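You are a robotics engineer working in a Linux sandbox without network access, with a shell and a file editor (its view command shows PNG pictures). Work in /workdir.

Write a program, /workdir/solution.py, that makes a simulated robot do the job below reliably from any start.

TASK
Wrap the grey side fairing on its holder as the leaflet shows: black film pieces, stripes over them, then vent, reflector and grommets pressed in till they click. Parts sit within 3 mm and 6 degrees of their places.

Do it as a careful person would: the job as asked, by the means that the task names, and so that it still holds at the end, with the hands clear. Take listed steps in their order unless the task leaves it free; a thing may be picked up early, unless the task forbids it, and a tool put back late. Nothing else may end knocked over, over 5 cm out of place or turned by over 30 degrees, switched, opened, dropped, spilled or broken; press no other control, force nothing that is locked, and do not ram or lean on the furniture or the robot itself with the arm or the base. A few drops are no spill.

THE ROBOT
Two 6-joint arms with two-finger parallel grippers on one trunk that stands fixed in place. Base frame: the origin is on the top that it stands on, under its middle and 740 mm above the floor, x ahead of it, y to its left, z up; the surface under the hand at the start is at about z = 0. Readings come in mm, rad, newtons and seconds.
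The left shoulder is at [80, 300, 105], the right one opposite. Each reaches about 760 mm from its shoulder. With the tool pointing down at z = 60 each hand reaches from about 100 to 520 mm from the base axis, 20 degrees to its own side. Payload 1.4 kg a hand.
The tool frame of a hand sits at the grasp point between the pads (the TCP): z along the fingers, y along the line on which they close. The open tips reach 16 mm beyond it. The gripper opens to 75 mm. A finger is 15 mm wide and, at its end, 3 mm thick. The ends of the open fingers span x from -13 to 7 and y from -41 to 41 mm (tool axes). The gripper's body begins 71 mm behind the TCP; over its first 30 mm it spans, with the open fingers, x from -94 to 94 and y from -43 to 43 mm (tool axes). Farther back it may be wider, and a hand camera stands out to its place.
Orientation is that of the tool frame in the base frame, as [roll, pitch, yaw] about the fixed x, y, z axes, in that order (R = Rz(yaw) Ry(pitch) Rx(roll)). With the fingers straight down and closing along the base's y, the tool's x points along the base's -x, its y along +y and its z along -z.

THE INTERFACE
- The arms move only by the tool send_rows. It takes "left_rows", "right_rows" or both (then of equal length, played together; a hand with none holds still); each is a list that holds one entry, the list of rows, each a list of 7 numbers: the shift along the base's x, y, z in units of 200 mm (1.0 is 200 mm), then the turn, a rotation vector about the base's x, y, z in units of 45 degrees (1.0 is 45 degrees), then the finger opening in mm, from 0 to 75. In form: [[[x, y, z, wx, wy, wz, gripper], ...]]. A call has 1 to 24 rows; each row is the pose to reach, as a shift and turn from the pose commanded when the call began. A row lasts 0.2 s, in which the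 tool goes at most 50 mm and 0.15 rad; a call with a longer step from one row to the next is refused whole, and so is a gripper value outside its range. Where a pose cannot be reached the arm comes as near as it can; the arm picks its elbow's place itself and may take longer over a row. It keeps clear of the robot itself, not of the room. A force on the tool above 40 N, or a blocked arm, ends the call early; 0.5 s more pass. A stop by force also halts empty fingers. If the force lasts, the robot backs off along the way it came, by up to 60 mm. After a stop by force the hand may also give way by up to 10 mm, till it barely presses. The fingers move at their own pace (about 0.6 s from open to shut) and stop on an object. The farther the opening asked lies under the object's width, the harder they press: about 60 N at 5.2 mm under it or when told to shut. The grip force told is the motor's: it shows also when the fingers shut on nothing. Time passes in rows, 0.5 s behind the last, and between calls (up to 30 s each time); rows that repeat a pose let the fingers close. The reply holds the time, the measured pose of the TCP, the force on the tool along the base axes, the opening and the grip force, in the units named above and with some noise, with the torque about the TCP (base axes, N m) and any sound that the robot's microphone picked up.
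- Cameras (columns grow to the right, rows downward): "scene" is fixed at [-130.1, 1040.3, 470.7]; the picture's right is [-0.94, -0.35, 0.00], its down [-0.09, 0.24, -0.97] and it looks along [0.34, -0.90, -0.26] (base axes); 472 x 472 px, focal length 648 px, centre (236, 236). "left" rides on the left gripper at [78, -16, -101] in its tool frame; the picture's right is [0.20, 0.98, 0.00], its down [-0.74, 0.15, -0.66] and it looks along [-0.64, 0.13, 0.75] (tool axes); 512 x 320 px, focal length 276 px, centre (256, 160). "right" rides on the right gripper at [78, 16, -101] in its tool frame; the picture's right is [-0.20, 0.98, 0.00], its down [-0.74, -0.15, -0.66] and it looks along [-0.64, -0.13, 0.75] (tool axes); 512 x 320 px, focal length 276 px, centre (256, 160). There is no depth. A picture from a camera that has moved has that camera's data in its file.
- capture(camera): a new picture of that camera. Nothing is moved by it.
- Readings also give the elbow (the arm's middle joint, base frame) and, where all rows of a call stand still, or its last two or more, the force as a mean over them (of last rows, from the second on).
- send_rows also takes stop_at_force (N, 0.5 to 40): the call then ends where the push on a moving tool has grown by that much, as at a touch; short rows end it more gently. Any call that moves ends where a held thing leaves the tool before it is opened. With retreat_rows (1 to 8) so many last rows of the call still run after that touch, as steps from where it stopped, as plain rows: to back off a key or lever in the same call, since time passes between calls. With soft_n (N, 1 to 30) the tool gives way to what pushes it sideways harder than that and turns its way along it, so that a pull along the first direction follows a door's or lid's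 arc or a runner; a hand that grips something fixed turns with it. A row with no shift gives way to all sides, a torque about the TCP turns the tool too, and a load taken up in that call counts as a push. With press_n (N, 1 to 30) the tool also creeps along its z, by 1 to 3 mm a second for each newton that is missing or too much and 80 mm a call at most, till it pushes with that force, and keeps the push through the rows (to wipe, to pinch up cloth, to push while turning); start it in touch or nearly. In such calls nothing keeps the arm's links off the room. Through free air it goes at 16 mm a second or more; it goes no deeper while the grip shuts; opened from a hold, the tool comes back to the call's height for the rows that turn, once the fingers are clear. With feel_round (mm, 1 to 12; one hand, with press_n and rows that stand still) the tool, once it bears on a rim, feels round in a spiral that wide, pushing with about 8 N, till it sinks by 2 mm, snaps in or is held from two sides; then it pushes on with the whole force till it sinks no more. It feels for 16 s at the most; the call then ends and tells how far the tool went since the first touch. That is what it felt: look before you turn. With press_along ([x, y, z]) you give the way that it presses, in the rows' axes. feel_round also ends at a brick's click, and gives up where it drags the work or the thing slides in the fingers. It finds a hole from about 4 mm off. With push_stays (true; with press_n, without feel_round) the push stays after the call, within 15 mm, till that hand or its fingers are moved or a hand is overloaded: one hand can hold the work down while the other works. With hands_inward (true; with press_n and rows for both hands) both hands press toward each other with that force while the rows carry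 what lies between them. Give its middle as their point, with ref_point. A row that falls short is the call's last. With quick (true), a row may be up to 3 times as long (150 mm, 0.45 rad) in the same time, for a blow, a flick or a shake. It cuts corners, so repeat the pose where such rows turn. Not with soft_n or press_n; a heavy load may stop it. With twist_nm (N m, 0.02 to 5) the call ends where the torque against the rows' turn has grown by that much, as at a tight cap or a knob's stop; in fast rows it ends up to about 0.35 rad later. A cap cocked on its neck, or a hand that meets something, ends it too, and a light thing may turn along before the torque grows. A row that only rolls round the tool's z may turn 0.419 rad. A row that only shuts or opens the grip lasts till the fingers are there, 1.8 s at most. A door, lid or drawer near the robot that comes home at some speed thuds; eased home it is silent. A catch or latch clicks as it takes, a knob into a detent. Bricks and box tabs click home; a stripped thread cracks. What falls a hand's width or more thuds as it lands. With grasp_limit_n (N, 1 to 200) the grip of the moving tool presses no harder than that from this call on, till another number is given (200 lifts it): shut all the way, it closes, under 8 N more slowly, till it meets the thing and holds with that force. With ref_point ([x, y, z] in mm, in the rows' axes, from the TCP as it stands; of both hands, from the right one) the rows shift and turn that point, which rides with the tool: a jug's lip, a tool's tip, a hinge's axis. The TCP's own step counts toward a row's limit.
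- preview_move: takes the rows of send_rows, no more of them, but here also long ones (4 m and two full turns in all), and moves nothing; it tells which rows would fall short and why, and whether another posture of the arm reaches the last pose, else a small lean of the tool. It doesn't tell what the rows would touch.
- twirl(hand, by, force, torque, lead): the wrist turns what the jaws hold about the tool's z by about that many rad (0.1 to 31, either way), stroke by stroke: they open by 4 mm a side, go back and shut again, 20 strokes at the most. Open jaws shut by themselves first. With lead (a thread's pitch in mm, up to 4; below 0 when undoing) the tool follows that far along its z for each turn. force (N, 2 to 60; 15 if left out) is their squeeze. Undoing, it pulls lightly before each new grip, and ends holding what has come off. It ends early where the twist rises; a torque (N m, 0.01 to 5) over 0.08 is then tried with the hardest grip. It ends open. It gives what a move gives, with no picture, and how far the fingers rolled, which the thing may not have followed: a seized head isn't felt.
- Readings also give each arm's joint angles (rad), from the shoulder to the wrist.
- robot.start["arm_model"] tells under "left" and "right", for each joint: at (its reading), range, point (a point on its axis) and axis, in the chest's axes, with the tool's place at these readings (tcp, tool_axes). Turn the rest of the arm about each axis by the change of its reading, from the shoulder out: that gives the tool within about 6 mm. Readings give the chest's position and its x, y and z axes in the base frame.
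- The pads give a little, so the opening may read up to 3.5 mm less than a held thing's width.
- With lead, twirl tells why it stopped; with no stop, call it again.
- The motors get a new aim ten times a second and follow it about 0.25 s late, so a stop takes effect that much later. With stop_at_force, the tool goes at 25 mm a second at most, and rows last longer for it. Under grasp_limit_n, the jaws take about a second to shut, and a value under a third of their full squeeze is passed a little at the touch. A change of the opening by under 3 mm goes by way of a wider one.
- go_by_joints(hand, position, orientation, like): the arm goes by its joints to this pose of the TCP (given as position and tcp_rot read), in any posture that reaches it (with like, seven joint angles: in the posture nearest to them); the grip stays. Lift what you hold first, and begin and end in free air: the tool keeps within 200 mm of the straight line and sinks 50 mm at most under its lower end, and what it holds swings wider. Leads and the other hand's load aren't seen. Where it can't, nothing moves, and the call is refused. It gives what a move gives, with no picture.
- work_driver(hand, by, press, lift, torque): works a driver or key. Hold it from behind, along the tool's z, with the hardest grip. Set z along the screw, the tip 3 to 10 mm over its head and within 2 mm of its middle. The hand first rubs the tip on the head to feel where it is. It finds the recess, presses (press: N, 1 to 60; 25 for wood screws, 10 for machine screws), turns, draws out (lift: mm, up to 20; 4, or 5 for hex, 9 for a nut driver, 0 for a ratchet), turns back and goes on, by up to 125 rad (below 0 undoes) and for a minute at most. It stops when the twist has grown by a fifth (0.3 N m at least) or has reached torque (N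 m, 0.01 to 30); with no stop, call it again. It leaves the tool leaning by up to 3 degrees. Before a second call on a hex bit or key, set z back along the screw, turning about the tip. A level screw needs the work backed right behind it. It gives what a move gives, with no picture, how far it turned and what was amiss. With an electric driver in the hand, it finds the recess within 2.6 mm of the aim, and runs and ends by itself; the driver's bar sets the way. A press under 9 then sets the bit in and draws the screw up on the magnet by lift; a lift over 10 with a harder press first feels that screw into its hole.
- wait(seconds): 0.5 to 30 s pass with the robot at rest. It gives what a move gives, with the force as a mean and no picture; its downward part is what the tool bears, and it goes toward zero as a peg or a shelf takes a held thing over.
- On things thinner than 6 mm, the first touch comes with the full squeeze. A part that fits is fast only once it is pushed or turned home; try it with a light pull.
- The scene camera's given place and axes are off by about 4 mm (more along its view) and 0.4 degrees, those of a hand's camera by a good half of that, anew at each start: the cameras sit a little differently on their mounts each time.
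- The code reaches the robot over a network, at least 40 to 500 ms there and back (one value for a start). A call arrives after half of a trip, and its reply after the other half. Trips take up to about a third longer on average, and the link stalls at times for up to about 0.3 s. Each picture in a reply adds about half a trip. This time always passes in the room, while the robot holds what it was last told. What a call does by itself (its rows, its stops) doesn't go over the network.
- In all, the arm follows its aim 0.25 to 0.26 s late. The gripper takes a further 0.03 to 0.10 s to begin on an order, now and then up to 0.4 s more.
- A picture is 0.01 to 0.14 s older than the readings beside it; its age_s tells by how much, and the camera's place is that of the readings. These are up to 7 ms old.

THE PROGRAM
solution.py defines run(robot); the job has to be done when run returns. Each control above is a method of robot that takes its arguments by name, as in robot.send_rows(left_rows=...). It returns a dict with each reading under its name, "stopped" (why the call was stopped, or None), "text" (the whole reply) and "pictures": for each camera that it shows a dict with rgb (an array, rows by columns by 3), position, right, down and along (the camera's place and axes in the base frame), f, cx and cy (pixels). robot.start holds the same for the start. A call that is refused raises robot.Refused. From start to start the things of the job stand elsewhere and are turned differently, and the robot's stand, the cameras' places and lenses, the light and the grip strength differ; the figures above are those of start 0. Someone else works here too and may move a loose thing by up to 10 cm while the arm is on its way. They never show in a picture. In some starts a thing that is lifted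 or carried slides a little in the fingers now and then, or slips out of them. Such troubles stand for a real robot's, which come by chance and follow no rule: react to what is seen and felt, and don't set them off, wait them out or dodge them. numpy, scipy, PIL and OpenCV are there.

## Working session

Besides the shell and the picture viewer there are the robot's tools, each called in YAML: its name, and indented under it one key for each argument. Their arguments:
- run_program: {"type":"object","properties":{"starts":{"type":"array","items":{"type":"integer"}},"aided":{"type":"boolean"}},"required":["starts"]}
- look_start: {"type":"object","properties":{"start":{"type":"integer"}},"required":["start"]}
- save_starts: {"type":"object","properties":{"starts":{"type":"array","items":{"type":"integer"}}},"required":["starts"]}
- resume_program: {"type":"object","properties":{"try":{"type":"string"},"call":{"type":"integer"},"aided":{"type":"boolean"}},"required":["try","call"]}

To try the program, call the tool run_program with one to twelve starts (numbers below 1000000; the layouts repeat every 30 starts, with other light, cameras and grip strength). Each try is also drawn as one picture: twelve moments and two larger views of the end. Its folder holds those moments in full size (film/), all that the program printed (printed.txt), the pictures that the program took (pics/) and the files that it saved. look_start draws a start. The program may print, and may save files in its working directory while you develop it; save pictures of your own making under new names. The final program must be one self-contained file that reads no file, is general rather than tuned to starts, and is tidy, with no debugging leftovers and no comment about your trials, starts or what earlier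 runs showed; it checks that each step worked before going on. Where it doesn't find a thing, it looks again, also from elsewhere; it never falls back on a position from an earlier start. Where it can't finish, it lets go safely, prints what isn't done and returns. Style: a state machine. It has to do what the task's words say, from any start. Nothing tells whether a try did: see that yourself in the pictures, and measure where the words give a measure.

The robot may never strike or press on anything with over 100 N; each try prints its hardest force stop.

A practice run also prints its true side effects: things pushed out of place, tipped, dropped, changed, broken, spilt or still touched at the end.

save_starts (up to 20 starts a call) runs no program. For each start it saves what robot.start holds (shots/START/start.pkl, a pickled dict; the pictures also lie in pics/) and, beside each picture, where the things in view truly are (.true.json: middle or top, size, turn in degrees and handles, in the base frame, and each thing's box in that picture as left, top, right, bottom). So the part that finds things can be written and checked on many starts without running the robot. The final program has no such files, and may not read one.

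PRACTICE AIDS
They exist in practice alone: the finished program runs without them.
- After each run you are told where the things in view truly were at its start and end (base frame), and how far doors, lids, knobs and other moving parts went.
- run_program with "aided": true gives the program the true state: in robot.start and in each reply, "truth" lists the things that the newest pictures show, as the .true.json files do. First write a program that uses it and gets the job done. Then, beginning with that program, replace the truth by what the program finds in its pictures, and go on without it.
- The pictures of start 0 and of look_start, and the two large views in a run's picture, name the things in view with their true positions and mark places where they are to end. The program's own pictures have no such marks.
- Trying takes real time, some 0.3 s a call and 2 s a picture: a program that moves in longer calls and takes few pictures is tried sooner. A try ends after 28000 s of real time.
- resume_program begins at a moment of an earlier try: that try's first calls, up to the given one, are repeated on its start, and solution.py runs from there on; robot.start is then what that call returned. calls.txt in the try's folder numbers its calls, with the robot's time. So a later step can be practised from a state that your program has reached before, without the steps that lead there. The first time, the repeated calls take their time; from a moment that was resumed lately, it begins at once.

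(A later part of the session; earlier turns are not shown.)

run_program:
  starts: [8,13,23,26,16,24,1,2,7,21,4,29]

```text
start 8: the program crashed; ended at 0 s after 0 calls; force stops 0; side effects: none; picture: runs/060_start8/film.png
truly, at the start (base frame, mm): long black film piece middle [435.0, -303.0, 70.0], turned 174.0 degrees; teal vinyl stripe middle [386.0, -456.0, 70.0], turned 174.0 degrees; tapered black film piece middle [458.0, 176.0, 70.0], turned 3.0 degrees; red vinyl stripe middle [412.0, 335.0, 70.0], turned 3.0 degrees; pointed black film piece middle [414.0, 258.0, 70.0], turned 3.0 degrees; short black film piece middle [375.0, -378.0, 70.0], turned 174.0 degrees; black vent grille middle [227.0, 146.0, 10.0], turned 43.0 degrees; orange reflector middle [538.0, 67.0, 10.0], turned 32.0 degrees; rubber grommet middle [263.0, -359.0, 18.0], turned 33.0 degrees; rubber grommet middle [273.0, -411.0, 13.0], turned -47.0 degrees; rubber grommet middle [556.0, -523.0, 9.0], turned 159.0 degrees; liner block middle [484.0, 255.0, 35.0], turned -87.0 degrees; orange felt squeegee middle [241.0, -377.0, 5.0], turned -98.0 degrees; stepped side panel middle [394.0, -570.0, 64.0], turned -90.0 degrees; slotted rack middle [385.0, -615.0, 9.0], turned -90.0 degrees; stepped side panel middle [394.0, -615.0, 64.0], turned -90.0 degrees
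truly, at the end (base frame, mm): long black film piece middle [435.0, -303.0, 70.0], turned 174.0 degrees; teal vinyl stripe middle [386.0, -456.0, 70.0], turned 174.0 degrees; tapered black film piece middle [458.0, 176.0, 70.0], turned 3.0 degrees; red vinyl stripe middle [412.0, 335.0, 70.0], turned 3.0 degrees; pointed black film piece middle [414.0, 258.0, 70.0], turned 3.0 degrees; short black film piece middle [375.0, -378.0, 70.0], turned 174.0 degrees; black vent grille middle [227.0, 146.0, 10.0], turned 43.0 degrees; orange reflector middle [538.0, 67.0, 10.0], turned 32.0 degrees; rubber grommet middle [263.0, -359.0, 18.0], turned 33.0 degrees; rubber grommet middle [273.0, -411.0, 13.0], turned -47.0 degrees; rubber grommet middle [556.0, -523.0, 9.0], turned 159.0 degrees; liner block middle [484.0, 255.0, 35.0], turned -87.0 degrees; orange felt squeegee middle [241.0, -377.0, 5.0], turned -98.0 degrees; stepped side panel middle [394.0, -570.0, 64.0], turned -90.0 degrees; slotted rack middle [385.0, -615.0, 9.0], turned -90.0 degrees; stepped side panel middle [394.0, -615.0, 64.0], turned -90.0 degrees
Traceback (most recent call last):
  File "solution.py", line 2403, in run
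    try: main(_Robot(robot))
         ~~~~^^^^^^^^^^^^^^^
  File "solution.py", line 2484, in run
    drive(job)
    ~~~~~^^^^^
  File "solution.py", line 2429, in drive
    if name not in ('steer','lower'): log('STATE',name,piece,'t',job.cell.arms['left'].reply['t'])
                                      ~~~^^^^^^^^^^^^^^^^^^^^^^^^^^^^^^^^^^^^^^^^^^^^^^^^^^^^^^^^^
  File "solution.py", line 2377, in log
    def log(*a): print(f'[{_N[0]}]',*a,file=_LOG)
                 ~~~~~^^^^^^^^^^^^^^^^^^^^^^^^^^^
TypeError: print() got an unexpected keyword argument 'file'

During handling of the above exception, another exception occurred:

Traceback (most recent call last):
  File "solution.py", line 2404, in run
    except Exception: log(_tb.format_exc()); print('DEV CRASH')
                      ~~~^^^^^^^^^^^^^^^^^^
  File "solution.py", line 2377, in log
    def log(*a): print(f'[{_N[0]}]',*a,file=_LOG)
                 ~~~~~^^^^^^^^^^^^^^^^^^^^^^^^^^^
TypeError: print() got an unexpected keyword argument 'file'

During handling of the above exception, another exception occurred:

Traceback (most recent call last):
  File "solution.py", line 2405, in run
    finally: log('cpu',_time.process_time()-t); _pk.dump(_REC,open('rec.pkl','wb')); _pk.dump(_CK,open('ck.pkl','wb'))
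             ~~~^^^^^^^^^^^^^^^^^^^^^^^^^^^^^^
  File "solution.py", line 2377, in log
    def log(*a): print(f'[{_N[0]}]',*a,file=_LOG)
                 ~~~~~^^^^^^^^^^^^^^^^^^^^^^^^^^^
TypeError: print() got an unexpected keyword argument 'file'

start 13: the program crashed; ended at 0 s after 0 calls; force stops 0; side effects: none; picture: runs/060_start13/film.png
truly, at the start (base frame, mm): long black film piece middle [407.0, -217.0, 70.0], turned 177.0 degrees; teal vinyl stripe middle [366.0, -372.0, 70.0], turned 177.0 degrees; tapered black film piece middle [400.0, 248.0, 70.0], turned 4.0 degrees; red vinyl stripe middle [352.0, 406.0, 70.0], turned 4.0 degrees; pointed black film piece middle [356.0, 330.0, 70.0], turned 4.0 degrees; short black film piece middle [350.0, -295.0, 70.0], turned 177.0 degrees; black vent grille middle [149.0, 255.0, 10.0], turned 45.0 degrees; orange reflector middle [535.0, 70.0, 10.0], turned -136.0 degrees; rubber grommet middle [248.0, 195.0, 9.0], turned 51.0 degrees; rubber grommet middle [430.0, 86.0, 9.0], turned 29.0 degrees; rubber grommet middle [522.0, -113.0, 9.0], turned 31.0 degrees; liner block middle [426.0, 327.0, 35.0], turned -86.0 degrees; liner block middle [427.0, -291.0, 35.0], turned -93.0 degrees; orange felt squeegee middle [262.0, -289.0, 5.0], turned -61.0 degrees; stepped side panel middle [394.0, -470.0, 64.0], turned -90.0 degrees; stepped side panel middle [394.0, -515.0, 64.0], turned -90.0 degrees
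truly, at the end (base frame, mm): long black film piece middle [407.0, -217.0, 70.0], turned 177.0 degrees; teal vinyl stripe middle [366.0, -372.0, 70.0], turned 177.0 degrees; tapered black film piece middle [400.0, 248.0, 70.0], turned 4.0 degrees; red vinyl stripe middle [352.0, 406.0, 70.0], turned 4.0 degrees; pointed black film piece middle [356.0, 330.0, 70.0], turned 4.0 degrees; short black film piece middle [350.0, -295.0, 70.0], turned 177.0 degrees; black vent grille middle [149.0, 255.0, 10.0], turned 45.0 degrees; orange reflector middle [535.0, 70.0, 10.0], turned -136.0 degrees; rubber grommet middle [248.0, 195.0, 9.0], turned 51.0 degrees; rubber grommet middle [430.0, 86.0, 9.0], turned 29.0 degrees; rubber grommet middle [522.0, -113.0, 9.0], turned 31.0 degrees; liner block middle [426.0, 327.0, 35.0], turned -86.0 degrees; liner block middle [427.0, -291.0, 35.0], turned -93.0 degrees; orange felt squeegee middle [262.0, -289.0, 5.0], turned -61.0 degrees; stepped side panel middle [394.0, -470.0, 64.0], turned -90.0 degrees; stepped side panel middle [394.0, -515.0, 64.0], turned -90.0 degrees
Traceback (most recent call last):
  File "solution.py", line 2403, in run
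    try: main(_Robot(robot))
         ~~~~^^^^^^^^^^^^^^^
  File "solution.py", line 2484, in run
    drive(job)
    ~~~~~^^^^^
  File "solution.py", line 2429, in drive
    if name not in ('steer','lower'): log('STATE',name,piece,'t',job.cell.arms['left'].reply['t'])
                                      ~~~^^^^^^^^^^^^^^^^^^^^^^^^^^^^^^^^^^^^^^^^^^^^^^^^^^^^^^^^^
  File "solution.py", line 2377, in log
    def log(*a): print(f'[{_N[0]}]',*a,file=_LOG)
                 ~~~~~^^^^^^^^^^^^^^^^^^^^^^^^^^^
TypeError: print() got an unexpected keyword argument 'file'

During handling of the above exception, another exception occurred:

Traceback (most recent call last):
  File "solution.py", line 2404, in run
    except Exception: log(_tb.format_exc()); print('DEV CRASH')
                      ~~~^^^^^^^^^^^^^^^^^^
  File "solution.py", line 2377, in log
    def log(*a): print(f'[{_N[0]}]',*a,file=_LOG)
                 ~~~~~^^^^^^^^^^^^^^^^^^^^^^^^^^^
TypeError: print() got an unexpected keyword argument 'file'

During handling of the above exception, another exception occurred:

Traceback (most recent call last):
  File "solution.py", line 2405, in run
    finally: log('cpu',_time.process_time()-t); _pk.dump(_REC,open('rec.pkl','wb')); _pk.dump(_CK,open('ck.pkl','wb'))
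             ~~~^^^^^^^^^^^^^^^^^^^^^^^^^^^^^^
  File "solution.py", line 2377, in log
    def log(*a): print(f'[{_N[0]}]',*a,file=_LOG)
                 ~~~~~^^^^^^^^^^^^^^^^^^^^^^^^^^^
TypeError: print() got an unexpected keyword argument 'file'

start 23: the program crashed; ended at 0 s after 0 calls; force stops 0; side effects: none; picture: runs/060_start23/film.png
truly, at the start (base frame, mm): long black film piece middle [434.0, -357.0, 70.0], turned 180.0 degrees; teal vinyl stripe middle [402.0, -514.0, 70.0], turned -180.0 degrees; tapered black film piece middle [329.0, 133.0, 70.0], turned -14.0 degrees; red vinyl stripe middle [332.0, 295.0, 70.0], turned -14.0 degrees; pointed black film piece middle [316.0, 218.0, 70.0], turned -14.0 degrees; short black film piece middle [380.0, -438.0, 70.0], turned -180.0 degrees; black vent grille middle [175.0, 14.0, 10.0], turned 165.0 degrees; orange reflector middle [536.0, -166.0, 10.0], turned 109.0 degrees; rubber grommet middle [256.0, -311.0, 9.0], turned 175.0 degrees; rubber grommet middle [484.0, -292.0, 9.0], turned 30.0 degrees; rubber grommet middle [429.0, -563.0, 9.0], turned -79.0 degrees; liner block middle [377.0, 197.0, 35.0], turned -104.0 degrees; orange felt squeegee middle [152.0, -404.0, 5.0], turned -109.0 degrees; stepped side panel middle [394.0, -620.0, 64.0], turned -90.0 degrees; slotted rack middle [385.0, -665.0, 9.0], turned -90.0 degrees; stepped side panel middle [394.0, -665.0, 64.0], turned -90.0 degrees
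truly, at the end (base frame, mm): long black film piece middle [434.0, -357.0, 70.0], turned 180.0 degrees; teal vinyl stripe middle [402.0, -514.0, 70.0], turned -180.0 degrees; tapered black film piece middle [329.0, 133.0, 70.0], turned -14.0 degrees; red vinyl stripe middle [332.0, 295.0, 70.0], turned -14.0 degrees; pointed black film piece middle [316.0, 218.0, 70.0], turned -14.0 degrees; short black film piece middle [380.0, -438.0, 70.0], turned -180.0 degrees; black vent grille middle [175.0, 14.0, 10.0], turned 165.0 degrees; orange reflector middle [536.0, -166.0, 10.0], turned 109.0 degrees; rubber grommet middle [256.0, -311.0, 9.0], turned 175.0 degrees; rubber grommet middle [484.0, -292.0, 9.0], turned 30.0 degrees; rubber grommet middle [429.0, -563.0, 9.0], turned -79.0 degrees; liner block middle [377.0, 197.0, 35.0], turned -104.0 degrees; orange felt squeegee middle [152.0, -404.0, 5.0], turned -109.0 degrees; stepped side panel middle [394.0, -620.0, 64.0], turned -90.0 degrees; slotted rack middle [385.0, -665.0, 9.0], turned -90.0 degrees; stepped side panel middle [394.0, -665.0, 64.0], turned -90.0 degrees
Traceback (most recent call last):
  File "solution.py", line 2403, in run
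    try: main(_Robot(robot))
         ~~~~^^^^^^^^^^^^^^^
  File "solution.py", line 2484, in run
    drive(job)
    ~~~~~^^^^^
  File "solution.py", line 2429, in drive
    if name not in ('steer','lower'): log('STATE',name,piece,'t',job.cell.arms['left'].reply['t'])
                                      ~~~^^^^^^^^^^^^^^^^^^^^^^^^^^^^^^^^^^^^^^^^^^^^^^^^^^^^^^^^^
  File "solution.py", line 2377, in log
    def log(*a): print(f'[{_N[0]}]',*a,file=_LOG)
                 ~~~~~^^^^^^^^^^^^^^^^^^^^^^^^^^^
TypeError: print() got an unexpected keyword argument 'file'

During handling of the above exception, another exception occurred:

Traceback (most recent call last):
  File "solution.py", line 2404, in run
    except Exception: log(_tb.format_exc()); print('DEV CRASH')
                      ~~~^^^^^^^^^^^^^^^^^^
  File "solution.py", line 2377, in log
    def log(*a): print(f'[{_N[0]}]',*a,file=_LOG)
                 ~~~~~^^^^^^^^^^^^^^^^^^^^^^^^^^^
TypeError: print() got an unexpected keyword argument 'file'

During handling of the above exception, another exception occurred:

Traceback (most recent call last):
  File "solution.py", line 2405, in run
    finally: log('cpu',_time.process_time()-t); _pk.dump(_REC,open('rec.pkl','wb')); _pk.dump(_CK,open('ck.pkl','wb'))
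             ~~~^^^^^^^^^^^^^^^^^^^^^^^^^^^^^^
  File "solution.py", line 2377, in log
    def log(*a): print(f'[{_N[0]}]',*a,file=_LOG)
                 ~~~~~^^^^^^^^^^^^^^^^^^^^^^^^^^^
TypeError: print() got an unexpected keyword argument 'file'

start 26: the program crashed; ended at 0 s after 0 calls; force stops 0; side effects: none; picture: runs/060_start26/film.png
truly, at the start (base frame, mm): long black film piece middle [413.0, -241.0, 70.0], turned 177.0 degrees; teal vinyl stripe middle [372.0, -396.0, 70.0], turned 177.0 degrees; tapered black film piece middle [357.0, 302.0, 70.0], turned 21.0 degrees; red vinyl stripe middle [265.0, 439.0, 70.0], turned 21.0 degrees; pointed black film piece middle [293.0, 370.0, 70.0], turned 21.0 degrees; short black film piece middle [356.0, -319.0, 70.0], turned 177.0 degrees; black vent grille middle [427.0, -18.0, 11.0], turned -90.0 degrees; orange reflector middle [451.0, 227.0, 10.0], turned 77.0 degrees; rubber grommet middle [539.0, -127.0, 9.0], turned -23.0 degrees; rubber grommet middle [311.0, -189.0, 9.0], turned 166.0 degrees; rubber grommet middle [229.0, -302.0, 18.0], turned -47.0 degrees; liner block middle [434.0, -315.0, 35.0], turned -93.0 degrees; liner block middle [359.0, 386.0, 35.0], turned -69.0 degrees; stepped side panel middle [394.0, -470.0, 64.0], turned -90.0 degrees; stepped side panel middle [394.0, -515.0, 64.0], turned -90.0 degrees; orange felt squeegee middle [198.0, -274.0, 5.0], turned -73.0 degrees
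truly, at the end (base frame, mm): long black film piece middle [413.0, -241.0, 70.0], turned 177.0 degrees; teal vinyl stripe middle [372.0, -396.0, 70.0], turned 177.0 degrees; tapered black film piece middle [357.0, 302.0, 70.0], turned 21.0 degrees; red vinyl stripe middle [265.0, 439.0, 70.0], turned 21.0 degrees; pointed black film piece middle [293.0, 370.0, 70.0], turned 21.0 degrees; short black film piece middle [356.0, -319.0, 70.0], turned 177.0 degrees; black vent grille middle [427.0, -18.0, 11.0], turned -90.0 degrees; orange reflector middle [451.0, 227.0, 10.0], turned 77.0 degrees; rubber grommet middle [539.0, -127.0, 9.0], turned -23.0 degrees; rubber grommet middle [311.0, -189.0, 9.0], turned 166.0 degrees; rubber grommet middle [229.0, -302.0, 18.0], turned -47.0 degrees; liner block middle [434.0, -315.0, 35.0], turned -93.0 degrees; liner block middle [359.0, 386.0, 35.0], turned -69.0 degrees; stepped side panel middle [394.0, -470.0, 64.0], turned -90.0 degrees; stepped side panel middle [394.0, -515.0, 64.0], turned -90.0 degrees; orange felt squeegee middle [198.0, -274.0, 5.0], turned -73.0 degrees
Traceback (most recent call last):
  File "solution.py", line 2403, in run
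    try: main(_Robot(robot))
         ~~~~^^^^^^^^^^^^^^^
  File "solution.py", line 2484, in run
    drive(job)
    ~~~~~^^^^^
  File "solution.py", line 2429, in drive
    if name not in ('steer','lower'): log('STATE',name,piece,'t',job.cell.arms['left'].reply['t'])
                                      ~~~^^^^^^^^^^^^^^^^^^^^^^^^^^^^^^^^^^^^^^^^^^^^^^^^^^^^^^^^^
  File "solution.py", line 2377, in log
    def log(*a): print(f'[{_N[0]}]',*a,file=_LOG)
                 ~~~~~^^^^^^^^^^^^^^^^^^^^^^^^^^^
TypeError: print() got an unexpected keyword argument 'file'

During handling of the above exception, another exception occurred:

Traceback (most recent call last):
  File "solution.py", line 2404, in run
    except Exception: log(_tb.format_exc()); print('DEV CRASH')
                      ~~~^^^^^^^^^^^^^^^^^^
  File "solution.py", line 2377, in log
    def log(*a): print(f'[{_N[0]}]',*a,file=_LOG)
                 ~~~~~^^^^^^^^^^^^^^^^^^^^^^^^^^^
TypeError: print() got an unexpected keyword argument 'file'

During handling of the above exception, another exception occurred:

Traceback (most recent call last):
  File "solution.py", line 2405, in run
    finally: log('cpu',_time.process_time()-t); _pk.dump(_REC,open('rec.pkl','wb')); _pk.dump(_CK,open('ck.pkl','wb'))
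             ~~~^^^^^^^^^^^^^^^^^^^^^^^^^^^^^^
  File "solution.py", line 2377, in log
    def log(*a): print(f'[{_N[0]}]',*a,file=_LOG)
                 ~~~~~^^^^^^^^^^^^^^^^^^^^^^^^^^^
TypeError: print() got an unexpected keyword argument 'file'

start 16: the program crashed; ended at 0 s after 0 calls; force stops 0; side effects: none; picture: runs/060_start16/film.png
truly, at the start (base frame, mm): long black film piece middle [436.0, -291.0, 70.0], turned -177.0 degrees; teal vinyl stripe middle [412.0, -450.0, 70.0], turned -177.0 degrees; tapered black film piece middle [415.0, 125.0, 70.0], turned 3.0 degrees; red vinyl stripe middle [368.0, 284.0, 70.0], turned 3.0 degrees; pointed black film piece middle [371.0, 207.0, 70.0], turned 3.0 degrees; short black film piece middle [386.0, -374.0, 70.0], turned -177.0 degrees; black vent grille middle [192.0, 175.0, 10.0], turned 84.0 degrees; orange reflector middle [528.0, -1.0, 10.0], turned 109.0 degrees; rubber grommet middle [248.0, 133.0, 9.0], turned -140.0 degrees; rubber grommet middle [252.0, -364.0, 10.0], turned 91.0 degrees; rubber grommet middle [321.0, -295.0, 9.0], turned -136.0 degrees; liner block middle [441.0, 204.0, 35.0], turned -87.0 degrees; liner block middle [465.0, -363.0, 35.0], turned -87.0 degrees; orange felt squeegee middle [210.0, -374.0, 5.0], turned -87.0 degrees; grey side fairing middle [318.0, -91.0, 27.0], turned -90.0 degrees; fittings board middle [475.0, -80.0, 8.0], turned -90.0 degrees
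truly, at the end (base frame, mm): long black film piece middle [436.0, -291.0, 70.0], turned -177.0 degrees; teal vinyl stripe middle [412.0, -450.0, 70.0], turned -177.0 degrees; tapered black film piece middle [415.0, 125.0, 70.0], turned 3.0 degrees; red vinyl stripe middle [368.0, 284.0, 70.0], turned 3.0 degrees; pointed black film piece middle [371.0, 207.0, 70.0], turned 3.0 degrees; short black film piece middle [386.0, -374.0, 70.0], turned -177.0 degrees; black vent grille middle [192.0, 175.0, 10.0], turned 84.0 degrees; orange reflector middle [528.0, -1.0, 10.0], turned 109.0 degrees; rubber grommet middle [248.0, 133.0, 9.0], turned -140.0 degrees; rubber grommet middle [252.0, -364.0, 10.0], turned 91.0 degrees; rubber grommet middle [321.0, -295.0, 9.0], turned -136.0 degrees; liner block middle [441.0, 204.0, 35.0], turned -87.0 degrees; liner block middle [465.0, -363.0, 35.0], turned -87.0 degrees; orange felt squeegee middle [210.0, -374.0, 5.0], turned -87.0 degrees; grey side fairing middle [318.0, -91.0, 27.0], turned -90.0 degrees; fittings board middle [475.0, -80.0, 8.0], turned -90.0 degrees
Traceback (most recent call last):
  File "solution.py", line 2403, in run
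    try: main(_Robot(robot))
         ~~~~^^^^^^^^^^^^^^^
  File "solution.py", line 2484, in run
    drive(job)
    ~~~~~^^^^^
  File "solution.py", line 2429, in drive
    if name not in ('steer','lower'): log('STATE',name,piece,'t',job.cell.arms['left'].reply['t'])
                                      ~~~^^^^^^^^^^^^^^^^^^^^^^^^^^^^^^^^^^^^^^^^^^^^^^^^^^^^^^^^^
  File "solution.py", line 2377, in log
    def log(*a): print(f'[{_N[0]}]',*a,file=_LOG)
                 ~~~~~^^^^^^^^^^^^^^^^^^^^^^^^^^^
TypeError: print() got an unexpected keyword argument 'file'

During handling of the above exception, another exception occurred:

Traceback (most recent call last):
  File "solution.py", line 2404, in run
    except Exception: log(_tb.format_exc()); print('DEV CRASH')
                      ~~~^^^^^^^^^^^^^^^^^^
  File "solution.py", line 2377, in log
    def log(*a): print(f'[{_N[0]}]',*a,file=_LOG)
                 ~~~~~^^^^^^^^^^^^^^^^^^^^^^^^^^^
TypeError: print() got an unexpected keyword argument 'file'

During handling of the above exception, another exception occurred:

Traceback (most recent call last):
  File "solution.py", line 2405, in run
    finally: log('cpu',_time.process_time()-t); _pk.dump(_REC,open('rec.pkl','wb')); _pk.dump(_CK,open('ck.pkl','wb'))
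             ~~~^^^^^^^^^^^^^^^^^^^^^^^^^^^^^^
  File "solution.py", line 2377, in log
    def log(*a): print(f'[{_N[0]}]',*a,file=_LOG)
                 ~~~~~^^^^^^^^^^^^^^^^^^^^^^^^^^^
TypeError: print() got an unexpected keyword argument 'file'

start 24: the program crashed; ended at 0 s after 0 calls; force stops 0; side effects: none; picture: runs/060_start24/film.png
truly, at the start (base frame, mm): long black film piece middle [414.0, -374.0, 70.0], turned -177.0 degrees; teal vinyl stripe middle [390.0, -533.0, 70.0], turned -177.0 degrees; tapered black film piece middle [427.0, 114.0, 70.0], turned -5.0 degrees; red vinyl stripe middle [403.0, 274.0, 70.0], turned -5.0 degrees; pointed black film piece middle [397.0, 197.0, 70.0], turned -5.0 degrees; short black film piece middle [365.0, -458.0, 70.0], turned -177.0 degrees; black vent grille middle [284.0, 83.0, 10.0], turned -147.0 degrees; orange reflector middle [438.0, -51.0, 9.0], turned 132.0 degrees; rubber grommet middle [427.0, -126.0, 9.0], turned 167.0 degrees; rubber grommet middle [536.0, -186.0, 9.0], turned 43.0 degrees; liner block middle [464.0, 185.0, 35.0], turned -95.0 degrees; liner block middle [443.0, -447.0, 35.0], turned -87.0 degrees; grey side fairing middle [318.0, -141.0, 27.0], turned -90.0 degrees; fittings board middle [475.0, -130.0, 8.0], turned -90.0 degrees; orange felt squeegee middle [166.0, -418.0, 5.0], turned -108.0 degrees; side fairing leaflet middle [669.0, -130.0, 133.0], turned -90.0 degrees
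truly, at the end (base frame, mm): long black film piece middle [414.0, -374.0, 70.0], turned -177.0 degrees; teal vinyl stripe middle [390.0, -533.0, 70.0], turned -177.0 degrees; tapered black film piece middle [427.0, 114.0, 70.0], turned -5.0 degrees; red vinyl stripe middle [403.0, 274.0, 70.0], turned -5.0 degrees; pointed black film piece middle [397.0, 197.0, 70.0], turned -5.0 degrees; short black film piece middle [365.0, -458.0, 70.0], turned -177.0 degrees; black vent grille middle [284.0, 83.0, 10.0], turned -147.0 degrees; orange reflector middle [438.0, -51.0, 9.0], turned 132.0 degrees; rubber grommet middle [427.0, -126.0, 9.0], turned 167.0 degrees; rubber grommet middle [536.0, -186.0, 9.0], turned 43.0 degrees; liner block middle [464.0, 185.0, 35.0], turned -95.0 degrees; liner block middle [443.0, -447.0, 35.0], turned -87.0 degrees; grey side fairing middle [318.0, -141.0, 27.0], turned -90.0 degrees; fittings board middle [475.0, -130.0, 8.0], turned -90.0 degrees; orange felt squeegee middle [166.0, -418.0, 5.0], turned -108.0 degrees; side fairing leaflet middle [669.0, -130.0, 133.0], turned -90.0 degrees
Traceback (most recent call last):
  File "solution.py", line 2403, in run
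    try: main(_Robot(robot))
         ~~~~^^^^^^^^^^^^^^^
  File "solution.py", line 2484, in run
    drive(job)
    ~~~~~^^^^^
  File "solution.py", line 2429, in drive
    if name not in ('steer','lower'): log('STATE',name,piece,'t',job.cell.arms['left'].reply['t'])
                                      ~~~^^^^^^^^^^^^^^^^^^^^^^^^^^^^^^^^^^^^^^^^^^^^^^^^^^^^^^^^^
  File "solution.py", line 2377, in log
    def log(*a): print(f'[{_N[0]}]',*a,file=_LOG)
                 ~~~~~^^^^^^^^^^^^^^^^^^^^^^^^^^^
TypeError: print() got an unexpected keyword argument 'file'

During handling of the above exception, another exception occurred:

Traceback (most recent call last):
  File "solution.py", line 2404, in run
    except Exception: log(_tb.format_exc()); print('DEV CRASH')
                      ~~~^^^^^^^^^^^^^^^^^^
  File "solution.py", line 2377, in log
    def log(*a): print(f'[{_N[0]}]',*a,file=_LOG)
                 ~~~~~^^^^^^^^^^^^^^^^^^^^^^^^^^^
TypeError: print() got an unexpected keyword argument 'file'

During handling of the above exception, another exception occurred:

Traceback (most recent call last):
  File "solution.py", line 2405, in run
    finally: log('cpu',_time.process_time()-t); _pk.dump(_REC,open('rec.pkl','wb')); _pk.dump(_CK,open('ck.pkl','wb'))
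             ~~~^^^^^^^^^^^^^^^^^^^^^^^^^^^^^^
  File "solution.py", line 2377, in log
    def log(*a): print(f'[{_N[0]}]',*a,file=_LOG)
                 ~~~~~^^^^^^^^^^^^^^^^^^^^^^^^^^^
TypeError: print() got an unexpected keyword argument 'file'

start 1: the program crashed; ended at 0 s after 0 calls; force stops 0; side effects: none; picture: runs/060_start1/film.png
truly, at the start (base frame, mm): long black film piece middle [424.0, -187.0, 70.0], turned -177.0 degrees; teal vinyl stripe middle [401.0, -346.0, 70.0], turned -177.0 degrees; tapered black film piece middle [387.0, 330.0, 70.0], turned -18.0 degrees; red vinyl stripe middle [400.0, 491.0, 70.0], turned -18.0 degrees; pointed black film piece middle [380.0, 416.0, 70.0], turned -18.0 degrees; short black film piece middle [375.0, -270.0, 70.0], turned -177.0 degrees; black vent grille middle [536.0, 139.0, 10.0], turned 104.0 degrees; rubber grommet middle [329.0, -137.0, 9.0], turned -169.0 degrees; rubber grommet middle [237.0, -228.0, 13.0], turned 106.0 degrees; rubber grommet middle [536.0, -78.0, 9.0], turned -60.0 degrees; liner block middle [453.0, -259.0, 35.0], turned -87.0 degrees; liner block middle [439.0, 390.0, 35.0], turned -108.0 degrees; stepped side panel middle [394.0, -420.0, 64.0], turned -90.0 degrees; stepped side panel middle [394.0, -465.0, 64.0], turned -90.0 degrees; orange felt squeegee middle [244.0, -243.0, 5.0], turned -82.0 degrees; slotted rack middle [385.0, -465.0, 9.0], turned -90.0 degrees
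truly, at the end (base frame, mm): long black film piece middle [424.0, -187.0, 70.0], turned -177.0 degrees; teal vinyl stripe middle [401.0, -346.0, 70.0], turned -177.0 degrees; tapered black film piece middle [387.0, 330.0, 70.0], turned -18.0 degrees; red vinyl stripe middle [400.0, 491.0, 70.0], turned -18.0 degrees; pointed black film piece middle [380.0, 416.0, 70.0], turned -18.0 degrees; short black film piece middle [375.0, -270.0, 70.0], turned -177.0 degrees; black vent grille middle [536.0, 139.0, 10.0], turned 104.0 degrees; rubber grommet middle [329.0, -137.0, 9.0], turned -169.0 degrees; rubber grommet middle [237.0, -228.0, 13.0], turned 106.0 degrees; rubber grommet middle [536.0, -78.0, 9.0], turned -60.0 degrees; liner block middle [453.0, -259.0, 35.0], turned -87.0 degrees; liner block middle [439.0, 390.0, 35.0], turned -108.0 degrees; stepped side panel middle [394.0, -420.0, 64.0], turned -90.0 degrees; stepped side panel middle [394.0, -465.0, 64.0], turned -90.0 degrees; orange felt squeegee middle [244.0, -243.0, 5.0], turned -82.0 degrees; slotted rack middle [385.0, -465.0, 9.0], turned -90.0 degrees
Traceback (most recent call last):
  File "solution.py", line 2403, in run
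    try: main(_Robot(robot))
         ~~~~^^^^^^^^^^^^^^^
  File "solution.py", line 2484, in run
    drive(job)
    ~~~~~^^^^^
  File "solution.py", line 2429, in drive
    if name not in ('steer','lower'): log('STATE',name,piece,'t',job.cell.arms['left'].reply['t'])
                                      ~~~^^^^^^^^^^^^^^^^^^^^^^^^^^^^^^^^^^^^^^^^^^^^^^^^^^^^^^^^^
  File "solution.py", line 2377, in log
    def log(*a): print(f'[{_N[0]}]',*a,file=_LOG)
                 ~~~~~^^^^^^^^^^^^^^^^^^^^^^^^^^^
TypeError: print() got an unexpected keyword argument 'file'

During handling of the above exception, another exception occurred:

Traceback (most recent call last):
  File "solution.py", line 2404, in run
    except Exception: log(_tb.format_exc()); print('DEV CRASH')
                      ~~~^^^^^^^^^^^^^^^^^^
  File "solution.py", line 2377, in log
    def log(*a): print(f'[{_N[0]}]',*a,file=_LOG)
                 ~~~~~^^^^^^^^^^^^^^^^^^^^^^^^^^^
TypeError: print() got an unexpected keyword argument 'file'

During handling of the above exception, another exception occurred:

Traceback (most recent call last):
  File "solution.py", line 2405, in run
    finally: log('cpu',_time.process_time()-t); _pk.dump(_REC,open('rec.pkl','wb')); _pk.dump(_CK,open('ck.pkl','wb'))
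             ~~~^^^^^^^^^^^^^^^^^^^^^^^^^^^^^^
  File "solution.py", line 2377, in log
    def log(*a): print(f'[{_N[0]}]',*a,file=_LOG)
                 ~~~~~^^^^^^^^^^^^^^^^^^^^^^^^^^^
TypeError: print() got an unexpected keyword argument 'file'

start 2: the program crashed; ended at 0 s after 0 calls; force stops 0; side effects: none; picture: runs/060_start2/film.png
truly, at the start (base frame, mm): long black film piece middle [422.0, -303.0, 70.0], turned -175.0 degrees; teal vinyl stripe middle [404.0, -462.0, 70.0], turned -175.0 degrees; tapered black film piece middle [398.0, 190.0, 70.0], turned -6.0 degrees; red vinyl stripe middle [376.0, 351.0, 70.0], turned -6.0 degrees; pointed black film piece middle [369.0, 273.0, 70.0], turned -6.0 degrees; short black film piece middle [375.0, -387.0, 70.0], turned -175.0 degrees; black vent grille middle [538.0, 74.0, 10.0], turned -102.0 degrees; orange reflector middle [259.0, 201.0, 10.0], turned 34.0 degrees; rubber grommet middle [526.0, -210.0, 9.0], turned -131.0 degrees; rubber grommet middle [391.0, -213.0, 9.0], turned 34.0 degrees; rubber grommet middle [300.0, -295.0, 9.0], turned -106.0 degrees; liner block middle [435.0, 260.0, 35.0], turned -96.0 degrees; liner block middle [454.0, -374.0, 35.0], turned -85.0 degrees; orange felt squeegee middle [253.0, -298.0, 5.0], turned -106.0 degrees; stepped side panel middle [394.0, -520.0, 64.0], turned -90.0 degrees; grey side fairing middle [318.0, -41.0, 27.0], turned -90.0 degrees
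truly, at the end (base frame, mm): long black film piece middle [422.0, -303.0, 70.0], turned -175.0 degrees; teal vinyl stripe middle [404.0, -462.0, 70.0], turned -175.0 degrees; tapered black film piece middle [398.0, 190.0, 70.0], turned -6.0 degrees; red vinyl stripe middle [376.0, 351.0, 70.0], turned -6.0 degrees; pointed black film piece middle [369.0, 273.0, 70.0], turned -6.0 degrees; short black film piece middle [375.0, -387.0, 70.0], turned -175.0 degrees; black vent grille middle [538.0, 74.0, 10.0], turned -102.0 degrees; orange reflector middle [259.0, 201.0, 10.0], turned 34.0 degrees; rubber grommet middle [526.0, -210.0, 9.0], turned -131.0 degrees; rubber grommet middle [391.0, -213.0, 9.0], turned 34.0 degrees; rubber grommet middle [300.0, -295.0, 9.0], turned -106.0 degrees; liner block middle [435.0, 260.0, 35.0], turned -96.0 degrees; liner block middle [454.0, -374.0, 35.0], turned -85.0 degrees; orange felt squeegee middle [253.0, -298.0, 5.0], turned -106.0 degrees; stepped side panel middle [394.0, -520.0, 64.0], turned -90.0 degrees; grey side fairing middle [318.0, -41.0, 27.0], turned -90.0 degrees
Traceback (most recent call last):
  File "solution.py", line 2403, in run
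    try: main(_Robot(robot))
         ~~~~^^^^^^^^^^^^^^^
  File "solution.py", line 2484, in run
    drive(job)
    ~~~~~^^^^^
  File "solution.py", line 2429, in drive
    if name not in ('steer','lower'): log('STATE',name,piece,'t',job.cell.arms['left'].reply['t'])
                                      ~~~^^^^^^^^^^^^^^^^^^^^^^^^^^^^^^^^^^^^^^^^^^^^^^^^^^^^^^^^^
  File "solution.py", line 2377, in log
    def log(*a): print(f'[{_N[0]}]',*a,file=_LOG)
                 ~~~~~^^^^^^^^^^^^^^^^^^^^^^^^^^^
TypeError: print() got an unexpected keyword argument 'file'

During handling of the above exception, another exception occurred:

Traceback (most recent call last):
  File "solution.py", line 2404, in run
    except Exception: log(_tb.format_exc()); print('DEV CRASH')
                      ~~~^^^^^^^^^^^^^^^^^^
  File "solution.py", line 2377, in log
    def log(*a): print(f'[{_N[0]}]',*a,file=_LOG)
                 ~~~~~^^^^^^^^^^^^^^^^^^^^^^^^^^^
TypeError: print() got an unexpected keyword argument 'file'

During handling of the above exception, another exception occurred:

Traceback (most recent call last):
  File "solution.py", line 2405, in run
    finally: log('cpu',_time.process_time()-t); _pk.dump(_REC,open('rec.pkl','wb')); _pk.dump(_CK,open('ck.pkl','wb'))
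             ~~~^^^^^^^^^^^^^^^^^^^^^^^^^^^^^^
  File "solution.py", line 2377, in log
    def log(*a): print(f'[{_N[0]}]',*a,file=_LOG)
                 ~~~~~^^^^^^^^^^^^^^^^^^^^^^^^^^^
TypeError: print() got an unexpected keyword argument 'file'

start 7: the program crashed; ended at 0 s after 0 calls; force stops 0; side effects: none; picture: runs/060_start7/film.png
truly, at the start (base frame, mm): long black film piece middle [424.0, -469.0, 70.0], turned -178.0 degrees; teal vinyl stripe middle [399.0, -628.0, 70.0], turned -178.0 degrees; tapered black film piece middle [409.0, 34.0, 70.0], turned -8.0 degrees; red vinyl stripe middle [395.0, 196.0, 70.0], turned -8.0 degrees; pointed black film piece middle [385.0, 118.0, 70.0], turned -8.0 degrees; short black film piece middle [374.0, -552.0, 70.0], turned -178.0 degrees; black vent grille middle [204.0, -28.0, 10.0], turned -113.0 degrees; orange reflector middle [541.0, -348.0, 10.0], turned 128.0 degrees; rubber grommet middle [324.0, -55.0, 9.0], turned -87.0 degrees; rubber grommet middle [236.0, -619.0, 9.0], turned -32.0 degrees; rubber grommet middle [535.0, -220.0, 9.0], turned 40.0 degrees; orange felt squeegee middle [146.0, -462.0, 5.0], turned -124.0 degrees; liner block middle [450.0, 102.0, 35.0], turned -98.0 degrees; cross screwdriver middle [300.0, 478.0, 15.0], turned 0.0 degrees; liner block middle [452.0, -542.0, 35.0], turned -88.0 degrees; stepped side panel middle [394.0, -720.0, 64.0], turned -90.0 degrees
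truly, at the end (base frame, mm): long black film piece middle [424.0, -469.0, 70.0], turned -178.0 degrees; teal vinyl stripe middle [399.0, -628.0, 70.0], turned -178.0 degrees; tapered black film piece middle [409.0, 34.0, 70.0], turned -8.0 degrees; red vinyl stripe middle [395.0, 196.0, 70.0], turned -8.0 degrees; pointed black film piece middle [385.0, 118.0, 70.0], turned -8.0 degrees; short black film piece middle [374.0, -552.0, 70.0], turned -178.0 degrees; black vent grille middle [204.0, -28.0, 10.0], turned -113.0 degrees; orange reflector middle [541.0, -348.0, 10.0], turned 128.0 degrees; rubber grommet middle [324.0, -55.0, 9.0], turned -87.0 degrees; rubber grommet middle [236.0, -619.0, 9.0], turned -32.0 degrees; rubber grommet middle [535.0, -220.0, 9.0], turned 40.0 degrees; orange felt squeegee middle [146.0, -462.0, 5.0], turned -124.0 degrees; liner block middle [450.0, 102.0, 35.0], turned -98.0 degrees; cross screwdriver middle [300.0, 478.0, 15.0], turned 0.0 degrees; liner block middle [452.0, -542.0, 35.0], turned -88.0 degrees; stepped side panel middle [394.0, -720.0, 64.0], turned -90.0 degrees
Traceback (most recent call last):
  File "solution.py", line 2403, in run
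    try: main(_Robot(robot))
         ~~~~^^^^^^^^^^^^^^^
  File "solution.py", line 2484, in run
    drive(job)
    ~~~~~^^^^^
  File "solution.py", line 2429, in drive
    if name not in ('steer','lower'): log('STATE',name,piece,'t',job.cell.arms['left'].reply['t'])
                                      ~~~^^^^^^^^^^^^^^^^^^^^^^^^^^^^^^^^^^^^^^^^^^^^^^^^^^^^^^^^^
  File "solution.py", line 2377, in log
    def log(*a): print(f'[{_N[0]}]',*a,file=_LOG)
                 ~~~~~^^^^^^^^^^^^^^^^^^^^^^^^^^^
TypeError: print() got an unexpected keyword argument 'file'

During handling of the above exception, another exception occurred:

Traceback (most recent call last):
  File "solution.py", line 2404, in run
    except Exception: log(_tb.format_exc()); print('DEV CRASH')
                      ~~~^^^^^^^^^^^^^^^^^^
  File "solution.py", line 2377, in log
    def log(*a): print(f'[{_N[0]}]',*a,file=_LOG)
                 ~~~~~^^^^^^^^^^^^^^^^^^^^^^^^^^^
TypeError: print() got an unexpected keyword argument 'file'

During handling of the above exception, another exception occurred:

Traceback (most recent call last):
  File "solution.py", line 2405, in run
    finally: log('cpu',_time.process_time()-t); _pk.dump(_REC,open('rec.pkl','wb')); _pk.dump(_CK,open('ck.pkl','wb'))
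             ~~~^^^^^^^^^^^^^^^^^^^^^^^^^^^^^^
  File "solution.py", line 2377, in log
    def log(*a): print(f'[{_N[0]}]',*a,file=_LOG)
                 ~~~~~^^^^^^^^^^^^^^^^^^^^^^^^^^^
TypeError: print() got an unexpected keyword argument 'file'

start 21: the program crashed; ended at 0 s after 0 calls; force stops 0; side effects: none; picture: runs/060_start21/film.png
truly, at the start (base frame, mm): long black film piece middle [426.0, -327.0, 70.0], turned -177.0 degrees; teal vinyl stripe middle [401.0, -485.0, 70.0], turned -177.0 degrees; tapered black film piece middle [406.0, 197.0, 70.0], turned 32.0 degrees; red vinyl stripe middle [292.0, 314.0, 70.0], turned 32.0 degrees; pointed black film piece middle [333.0, 252.0, 70.0], turned 32.0 degrees; short black film piece middle [376.0, -410.0, 70.0], turned -177.0 degrees; black vent grille middle [475.0, 15.0, 19.0], turned -90.0 degrees; orange reflector middle [435.0, -135.0, 10.0], turned 35.0 degrees; rubber grommet middle [540.0, -255.0, 9.0], turned 16.0 degrees; rubber grommet middle [218.0, -362.0, 18.0], turned -104.0 degrees; rubber grommet middle [536.0, -126.0, 9.0], turned -61.0 degrees; liner block middle [394.0, 279.0, 35.0], turned -58.0 degrees; orange felt squeegee middle [183.0, -357.0, 5.0], turned -52.0 degrees; stepped side panel middle [394.0, -570.0, 64.0], turned -90.0 degrees; slotted rack middle [385.0, -615.0, 9.0], turned -90.0 degrees; stepped side panel middle [394.0, -615.0, 64.0], turned -90.0 degrees
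truly, at the end (base frame, mm): long black film piece middle [426.0, -327.0, 70.0], turned -177.0 degrees; teal vinyl stripe middle [401.0, -485.0, 70.0], turned -177.0 degrees; tapered black film piece middle [406.0, 197.0, 70.0], turned 32.0 degrees; red vinyl stripe middle [292.0, 314.0, 70.0], turned 32.0 degrees; pointed black film piece middle [333.0, 252.0, 70.0], turned 32.0 degrees; short black film piece middle [376.0, -410.0, 70.0], turned -177.0 degrees; black vent grille middle [475.0, 15.0, 19.0], turned -90.0 degrees; orange reflector middle [435.0, -135.0, 10.0], turned 35.0 degrees; rubber grommet middle [540.0, -255.0, 9.0], turned 16.0 degrees; rubber grommet middle [218.0, -362.0, 18.0], turned -104.0 degrees; rubber grommet middle [536.0, -126.0, 9.0], turned -61.0 degrees; liner block middle [394.0, 279.0, 35.0], turned -58.0 degrees; orange felt squeegee middle [183.0, -357.0, 5.0], turned -52.0 degrees; stepped side panel middle [394.0, -570.0, 64.0], turned -90.0 degrees; slotted rack middle [385.0, -615.0, 9.0], turned -90.0 degrees; stepped side panel middle [394.0, -615.0, 64.0], turned -90.0 degrees
Traceback (most recent call last):
  File "solution.py", line 2403, in run
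    try: main(_Robot(robot))
         ~~~~^^^^^^^^^^^^^^^
  File "solution.py", line 2484, in run
    drive(job)
    ~~~~~^^^^^
  File "solution.py", line 2429, in drive
    if name not in ('steer','lower'): log('STATE',name,piece,'t',job.cell.arms['left'].reply['t'])
                                      ~~~^^^^^^^^^^^^^^^^^^^^^^^^^^^^^^^^^^^^^^^^^^^^^^^^^^^^^^^^^
  File "solution.py", line 2377, in log
    def log(*a): print(f'[{_N[0]}]',*a,file=_LOG)
                 ~~~~~^^^^^^^^^^^^^^^^^^^^^^^^^^^
TypeError: print() got an unexpected keyword argument 'file'

During handling of the above exception, another exception occurred:

Traceback (most recent call last):
  File "solution.py", line 2404, in run
    except Exception: log(_tb.format_exc()); print('DEV CRASH')
                      ~~~^^^^^^^^^^^^^^^^^^
  File "solution.py", line 2377, in log
    def log(*a): print(f'[{_N[0]}]',*a,file=_LOG)
                 ~~~~~^^^^^^^^^^^^^^^^^^^^^^^^^^^
TypeError: print() got an unexpected keyword argument 'file'

During handling of the above exception, another exception occurred:

Traceback (most recent call last):
  File "solution.py", line 2405, in run
    finally: log('cpu',_time.process_time()-t); _pk.dump(_REC,open('rec.pkl','wb')); _pk.dump(_CK,open('ck.pkl','wb'))
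             ~~~^^^^^^^^^^^^^^^^^^^^^^^^^^^^^^
  File "solution.py", line 2377, in log
    def log(*a): print(f'[{_N[0]}]',*a,file=_LOG)
                 ~~~~~^^^^^^^^^^^^^^^^^^^^^^^^^^^
TypeError: print() got an unexpected keyword argument 'file'

start 4: the program crashed; ended at 0 s after 0 calls; force stops 0; side effects: none; picture: runs/060_start4/film.png
truly, at the start (base frame, mm): long black film piece middle [419.0, -259.0, 70.0], turned 179.0 degrees; teal vinyl stripe middle [383.0, -415.0, 70.0], turned 179.0 degrees; tapered black film piece middle [434.0, 168.0, 70.0], turned 4.0 degrees; red vinyl stripe middle [386.0, 326.0, 70.0], turned 4.0 degrees; pointed black film piece middle [390.0, 249.0, 70.0], turned 4.0 degrees; short black film piece middle [364.0, -339.0, 70.0], turned 179.0 degrees; black vent grille middle [468.0, 62.0, 19.0], turned -89.0 degrees; rubber grommet middle [543.0, -60.0, 9.0], turned 51.0 degrees; rubber grommet middle [537.0, -147.0, 9.0], turned 32.0 degrees; rubber grommet middle [276.0, -319.0, 18.0], turned 100.0 degrees; liner block middle [442.0, -333.0, 35.0], turned -91.0 degrees; liner block middle [460.0, 247.0, 35.0], turned -86.0 degrees; orange felt squeegee middle [261.0, -295.0, 5.0], turned -92.0 degrees; stepped side panel middle [394.0, -520.0, 64.0], turned -90.0 degrees; stepped side panel middle [394.0, -565.0, 64.0], turned -90.0 degrees; grey side fairing middle [318.0, -41.0, 27.0], turned -90.0 degrees
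truly, at the end (base frame, mm): long black film piece middle [419.0, -259.0, 70.0], turned 179.0 degrees; teal vinyl stripe middle [383.0, -415.0, 70.0], turned 179.0 degrees; tapered black film piece middle [434.0, 168.0, 70.0], turned 4.0 degrees; red vinyl stripe middle [386.0, 326.0, 70.0], turned 4.0 degrees; pointed black film piece middle [390.0, 249.0, 70.0], turned 4.0 degrees; short black film piece middle [364.0, -339.0, 70.0], turned 179.0 degrees; black vent grille middle [468.0, 62.0, 19.0], turned -89.0 degrees; rubber grommet middle [543.0, -60.0, 9.0], turned 51.0 degrees; rubber grommet middle [537.0, -147.0, 9.0], turned 32.0 degrees; rubber grommet middle [276.0, -319.0, 18.0], turned 100.0 degrees; liner block middle [442.0, -333.0, 35.0], turned -91.0 degrees; liner block middle [460.0, 247.0, 35.0], turned -86.0 degrees; orange felt squeegee middle [261.0, -295.0, 5.0], turned -92.0 degrees; stepped side panel middle [394.0, -520.0, 64.0], turned -90.0 degrees; stepped side panel middle [394.0, -565.0, 64.0], turned -90.0 degrees; grey side fairing middle [318.0, -41.0, 27.0], turned -90.0 degrees
Traceback (most recent call last):
  File "solution.py", line 2403, in run
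    try: main(_Robot(robot))
         ~~~~^^^^^^^^^^^^^^^
  File "solution.py", line 2484, in run
    drive(job)
    ~~~~~^^^^^
  File "solution.py", line 2429, in drive
    if name not in ('steer','lower'): log('STATE',name,piece,'t',job.cell.arms['left'].reply['t'])
                                      ~~~^^^^^^^^^^^^^^^^^^^^^^^^^^^^^^^^^^^^^^^^^^^^^^^^^^^^^^^^^
  File "solution.py", line 2377, in log
    def log(*a): print(f'[{_N[0]}]',*a,file=_LOG)
                 ~~~~~^^^^^^^^^^^^^^^^^^^^^^^^^^^
TypeError: print() got an unexpected keyword argument 'file'

During handling of the above exception, another exception occurred:

Traceback (most recent call last):
  File "solution.py", line 2404, in run
    except Exception: log(_tb.format_exc()); print('DEV CRASH')
                      ~~~^^^^^^^^^^^^^^^^^^
  File "solution.py", line 2377, in log
    def log(*a): print(f'[{_N[0]}]',*a,file=_LOG)
                 ~~~~~^^^^^^^^^^^^^^^^^^^^^^^^^^^
TypeError: print() got an unexpected keyword argument 'file'

During handling of the above exception, another exception occurred:

Traceback (most recent call last):
  File "solution.py", line 2405, in run
    finally: log('cpu',_time.process_time()-t); _pk.dump(_REC,open('rec.pkl','wb')); _pk.dump(_CK,open('ck.pkl','wb'))
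             ~~~^^^^^^^^^^^^^^^^^^^^^^^^^^^^^^
  File "solution.py", line 2377, in log
    def log(*a): print(f'[{_N[0]}]',*a,file=_LOG)
                 ~~~~~^^^^^^^^^^^^^^^^^^^^^^^^^^^
TypeError: print() got an unexpected keyword argument 'file'

start 29: the program crashed; ended at 0 s after 0 calls; force stops 0; side effects: none; picture: runs/060_start29/film.png
truly, at the start (base frame, mm): long black film piece middle [411.0, -358.0, 70.0], turned -169.0 degrees; teal vinyl stripe middle [410.0, -518.0, 70.0], turned -169.0 degrees; tapered black film piece middle [438.0, 98.0, 70.0], turned 6.0 degrees; red vinyl stripe middle [384.0, 255.0, 70.0], turned 6.0 degrees; pointed black film piece middle [391.0, 179.0, 70.0], turned 6.0 degrees; short black film piece middle [374.0, -446.0, 70.0], turned -169.0 degrees; black vent grille middle [212.0, 135.0, 10.0], turned 22.0 degrees; orange reflector middle [315.0, -386.0, 10.0], turned 59.0 degrees; rubber grommet middle [536.0, -190.0, 9.0], turned 109.0 degrees; rubber grommet middle [200.0, -385.0, 9.0], turned 105.0 degrees; rubber grommet middle [531.0, -86.0, 9.0], turned 64.0 degrees; liner block middle [461.0, 178.0, 35.0], turned -84.0 degrees; orange felt squeegee middle [156.0, -390.0, 5.0], turned -82.0 degrees; stepped side panel middle [394.0, -620.0, 64.0], turned -90.0 degrees; liner block middle [450.0, -425.0, 35.0], turned -79.0 degrees; slotted rack middle [385.0, -665.0, 9.0], turned -90.0 degrees
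truly, at the end (base frame, mm): long black film piece middle [411.0, -358.0, 70.0], turned -169.0 degrees; teal vinyl stripe middle [410.0, -518.0, 70.0], turned -169.0 degrees; tapered black film piece middle [438.0, 98.0, 70.0], turned 6.0 degrees; red vinyl stripe middle [384.0, 255.0, 70.0], turned 6.0 degrees; pointed black film piece middle [391.0, 179.0, 70.0], turned 6.0 degrees; short black film piece middle [374.0, -446.0, 70.0], turned -169.0 degrees; black vent grille middle [212.0, 135.0, 10.0], turned 22.0 degrees; orange reflector middle [315.0, -386.0, 10.0], turned 59.0 degrees; rubber grommet middle [536.0, -190.0, 9.0], turned 109.0 degrees; rubber grommet middle [200.0, -385.0, 9.0], turned 105.0 degrees; rubber grommet middle [531.0, -86.0, 9.0], turned 64.0 degrees; liner block middle [461.0, 178.0, 35.0], turned -84.0 degrees; orange felt squeegee middle [156.0, -390.0, 5.0], turned -82.0 degrees; stepped side panel middle [394.0, -620.0, 64.0], turned -90.0 degrees; liner block middle [450.0, -425.0, 35.0], turned -79.0 degrees; slotted rack middle [385.0, -665.0, 9.0], turned -90.0 degrees
Traceback (most recent call last):
  File "solution.py", line 2403, in run
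    try: main(_Robot(robot))
         ~~~~^^^^^^^^^^^^^^^
  File "solution.py", line 2484, in run
    drive(job)
    ~~~~~^^^^^
  File "solution.py", line 2429, in drive
    if name not in ('steer','lower'): log('STATE',name,piece,'t',job.cell.arms['left'].reply['t'])
                                      ~~~^^^^^^^^^^^^^^^^^^^^^^^^^^^^^^^^^^^^^^^^^^^^^^^^^^^^^^^^^
  File "solution.py", line 2377, in log
    def log(*a): print(f'[{_N[0]}]',*a,file=_LOG)
                 ~~~~~^^^^^^^^^^^^^^^^^^^^^^^^^^^
TypeError: print() got an unexpected keyword argument 'file'

During handling of the above exception, another exception occurred:

Traceback (most recent call last):
  File "solution.py", line 2404, in run
    except Exception: log(_tb.format_exc()); print('DEV CRASH')
                      ~~~^^^^^^^^^^^^^^^^^^
  File "solution.py", line 2377, in log
    def log(*a): print(f'[{_N[0]}]',*a,file=_LOG)
                 ~~~~~^^^^^^^^^^^^^^^^^^^^^^^^^^^
TypeError: print() got an unexpected keyword argument 'file'

During handling of the above exception, another exception occurred:

Traceback (most recent call last):
  File "solution.py", line 2405, in run
    finally: log('cpu',_time.process_time()-t); _pk.dump(_REC,open('rec.pkl','wb')); _pk.dump(_CK,open('ck.pkl','wb'))
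             ~~~^^^^^^^^^^^^^^^^^^^^^^^^^^^^^^
  File "solution.py", line 2377, in log
    def log(*a): print(f'[{_N[0]}]',*a,file=_LOG)
                 ~~~~~^^^^^^^^^^^^^^^^^^^^^^^^^^^
TypeError: print() got an unexpected keyword argument 'file'
```

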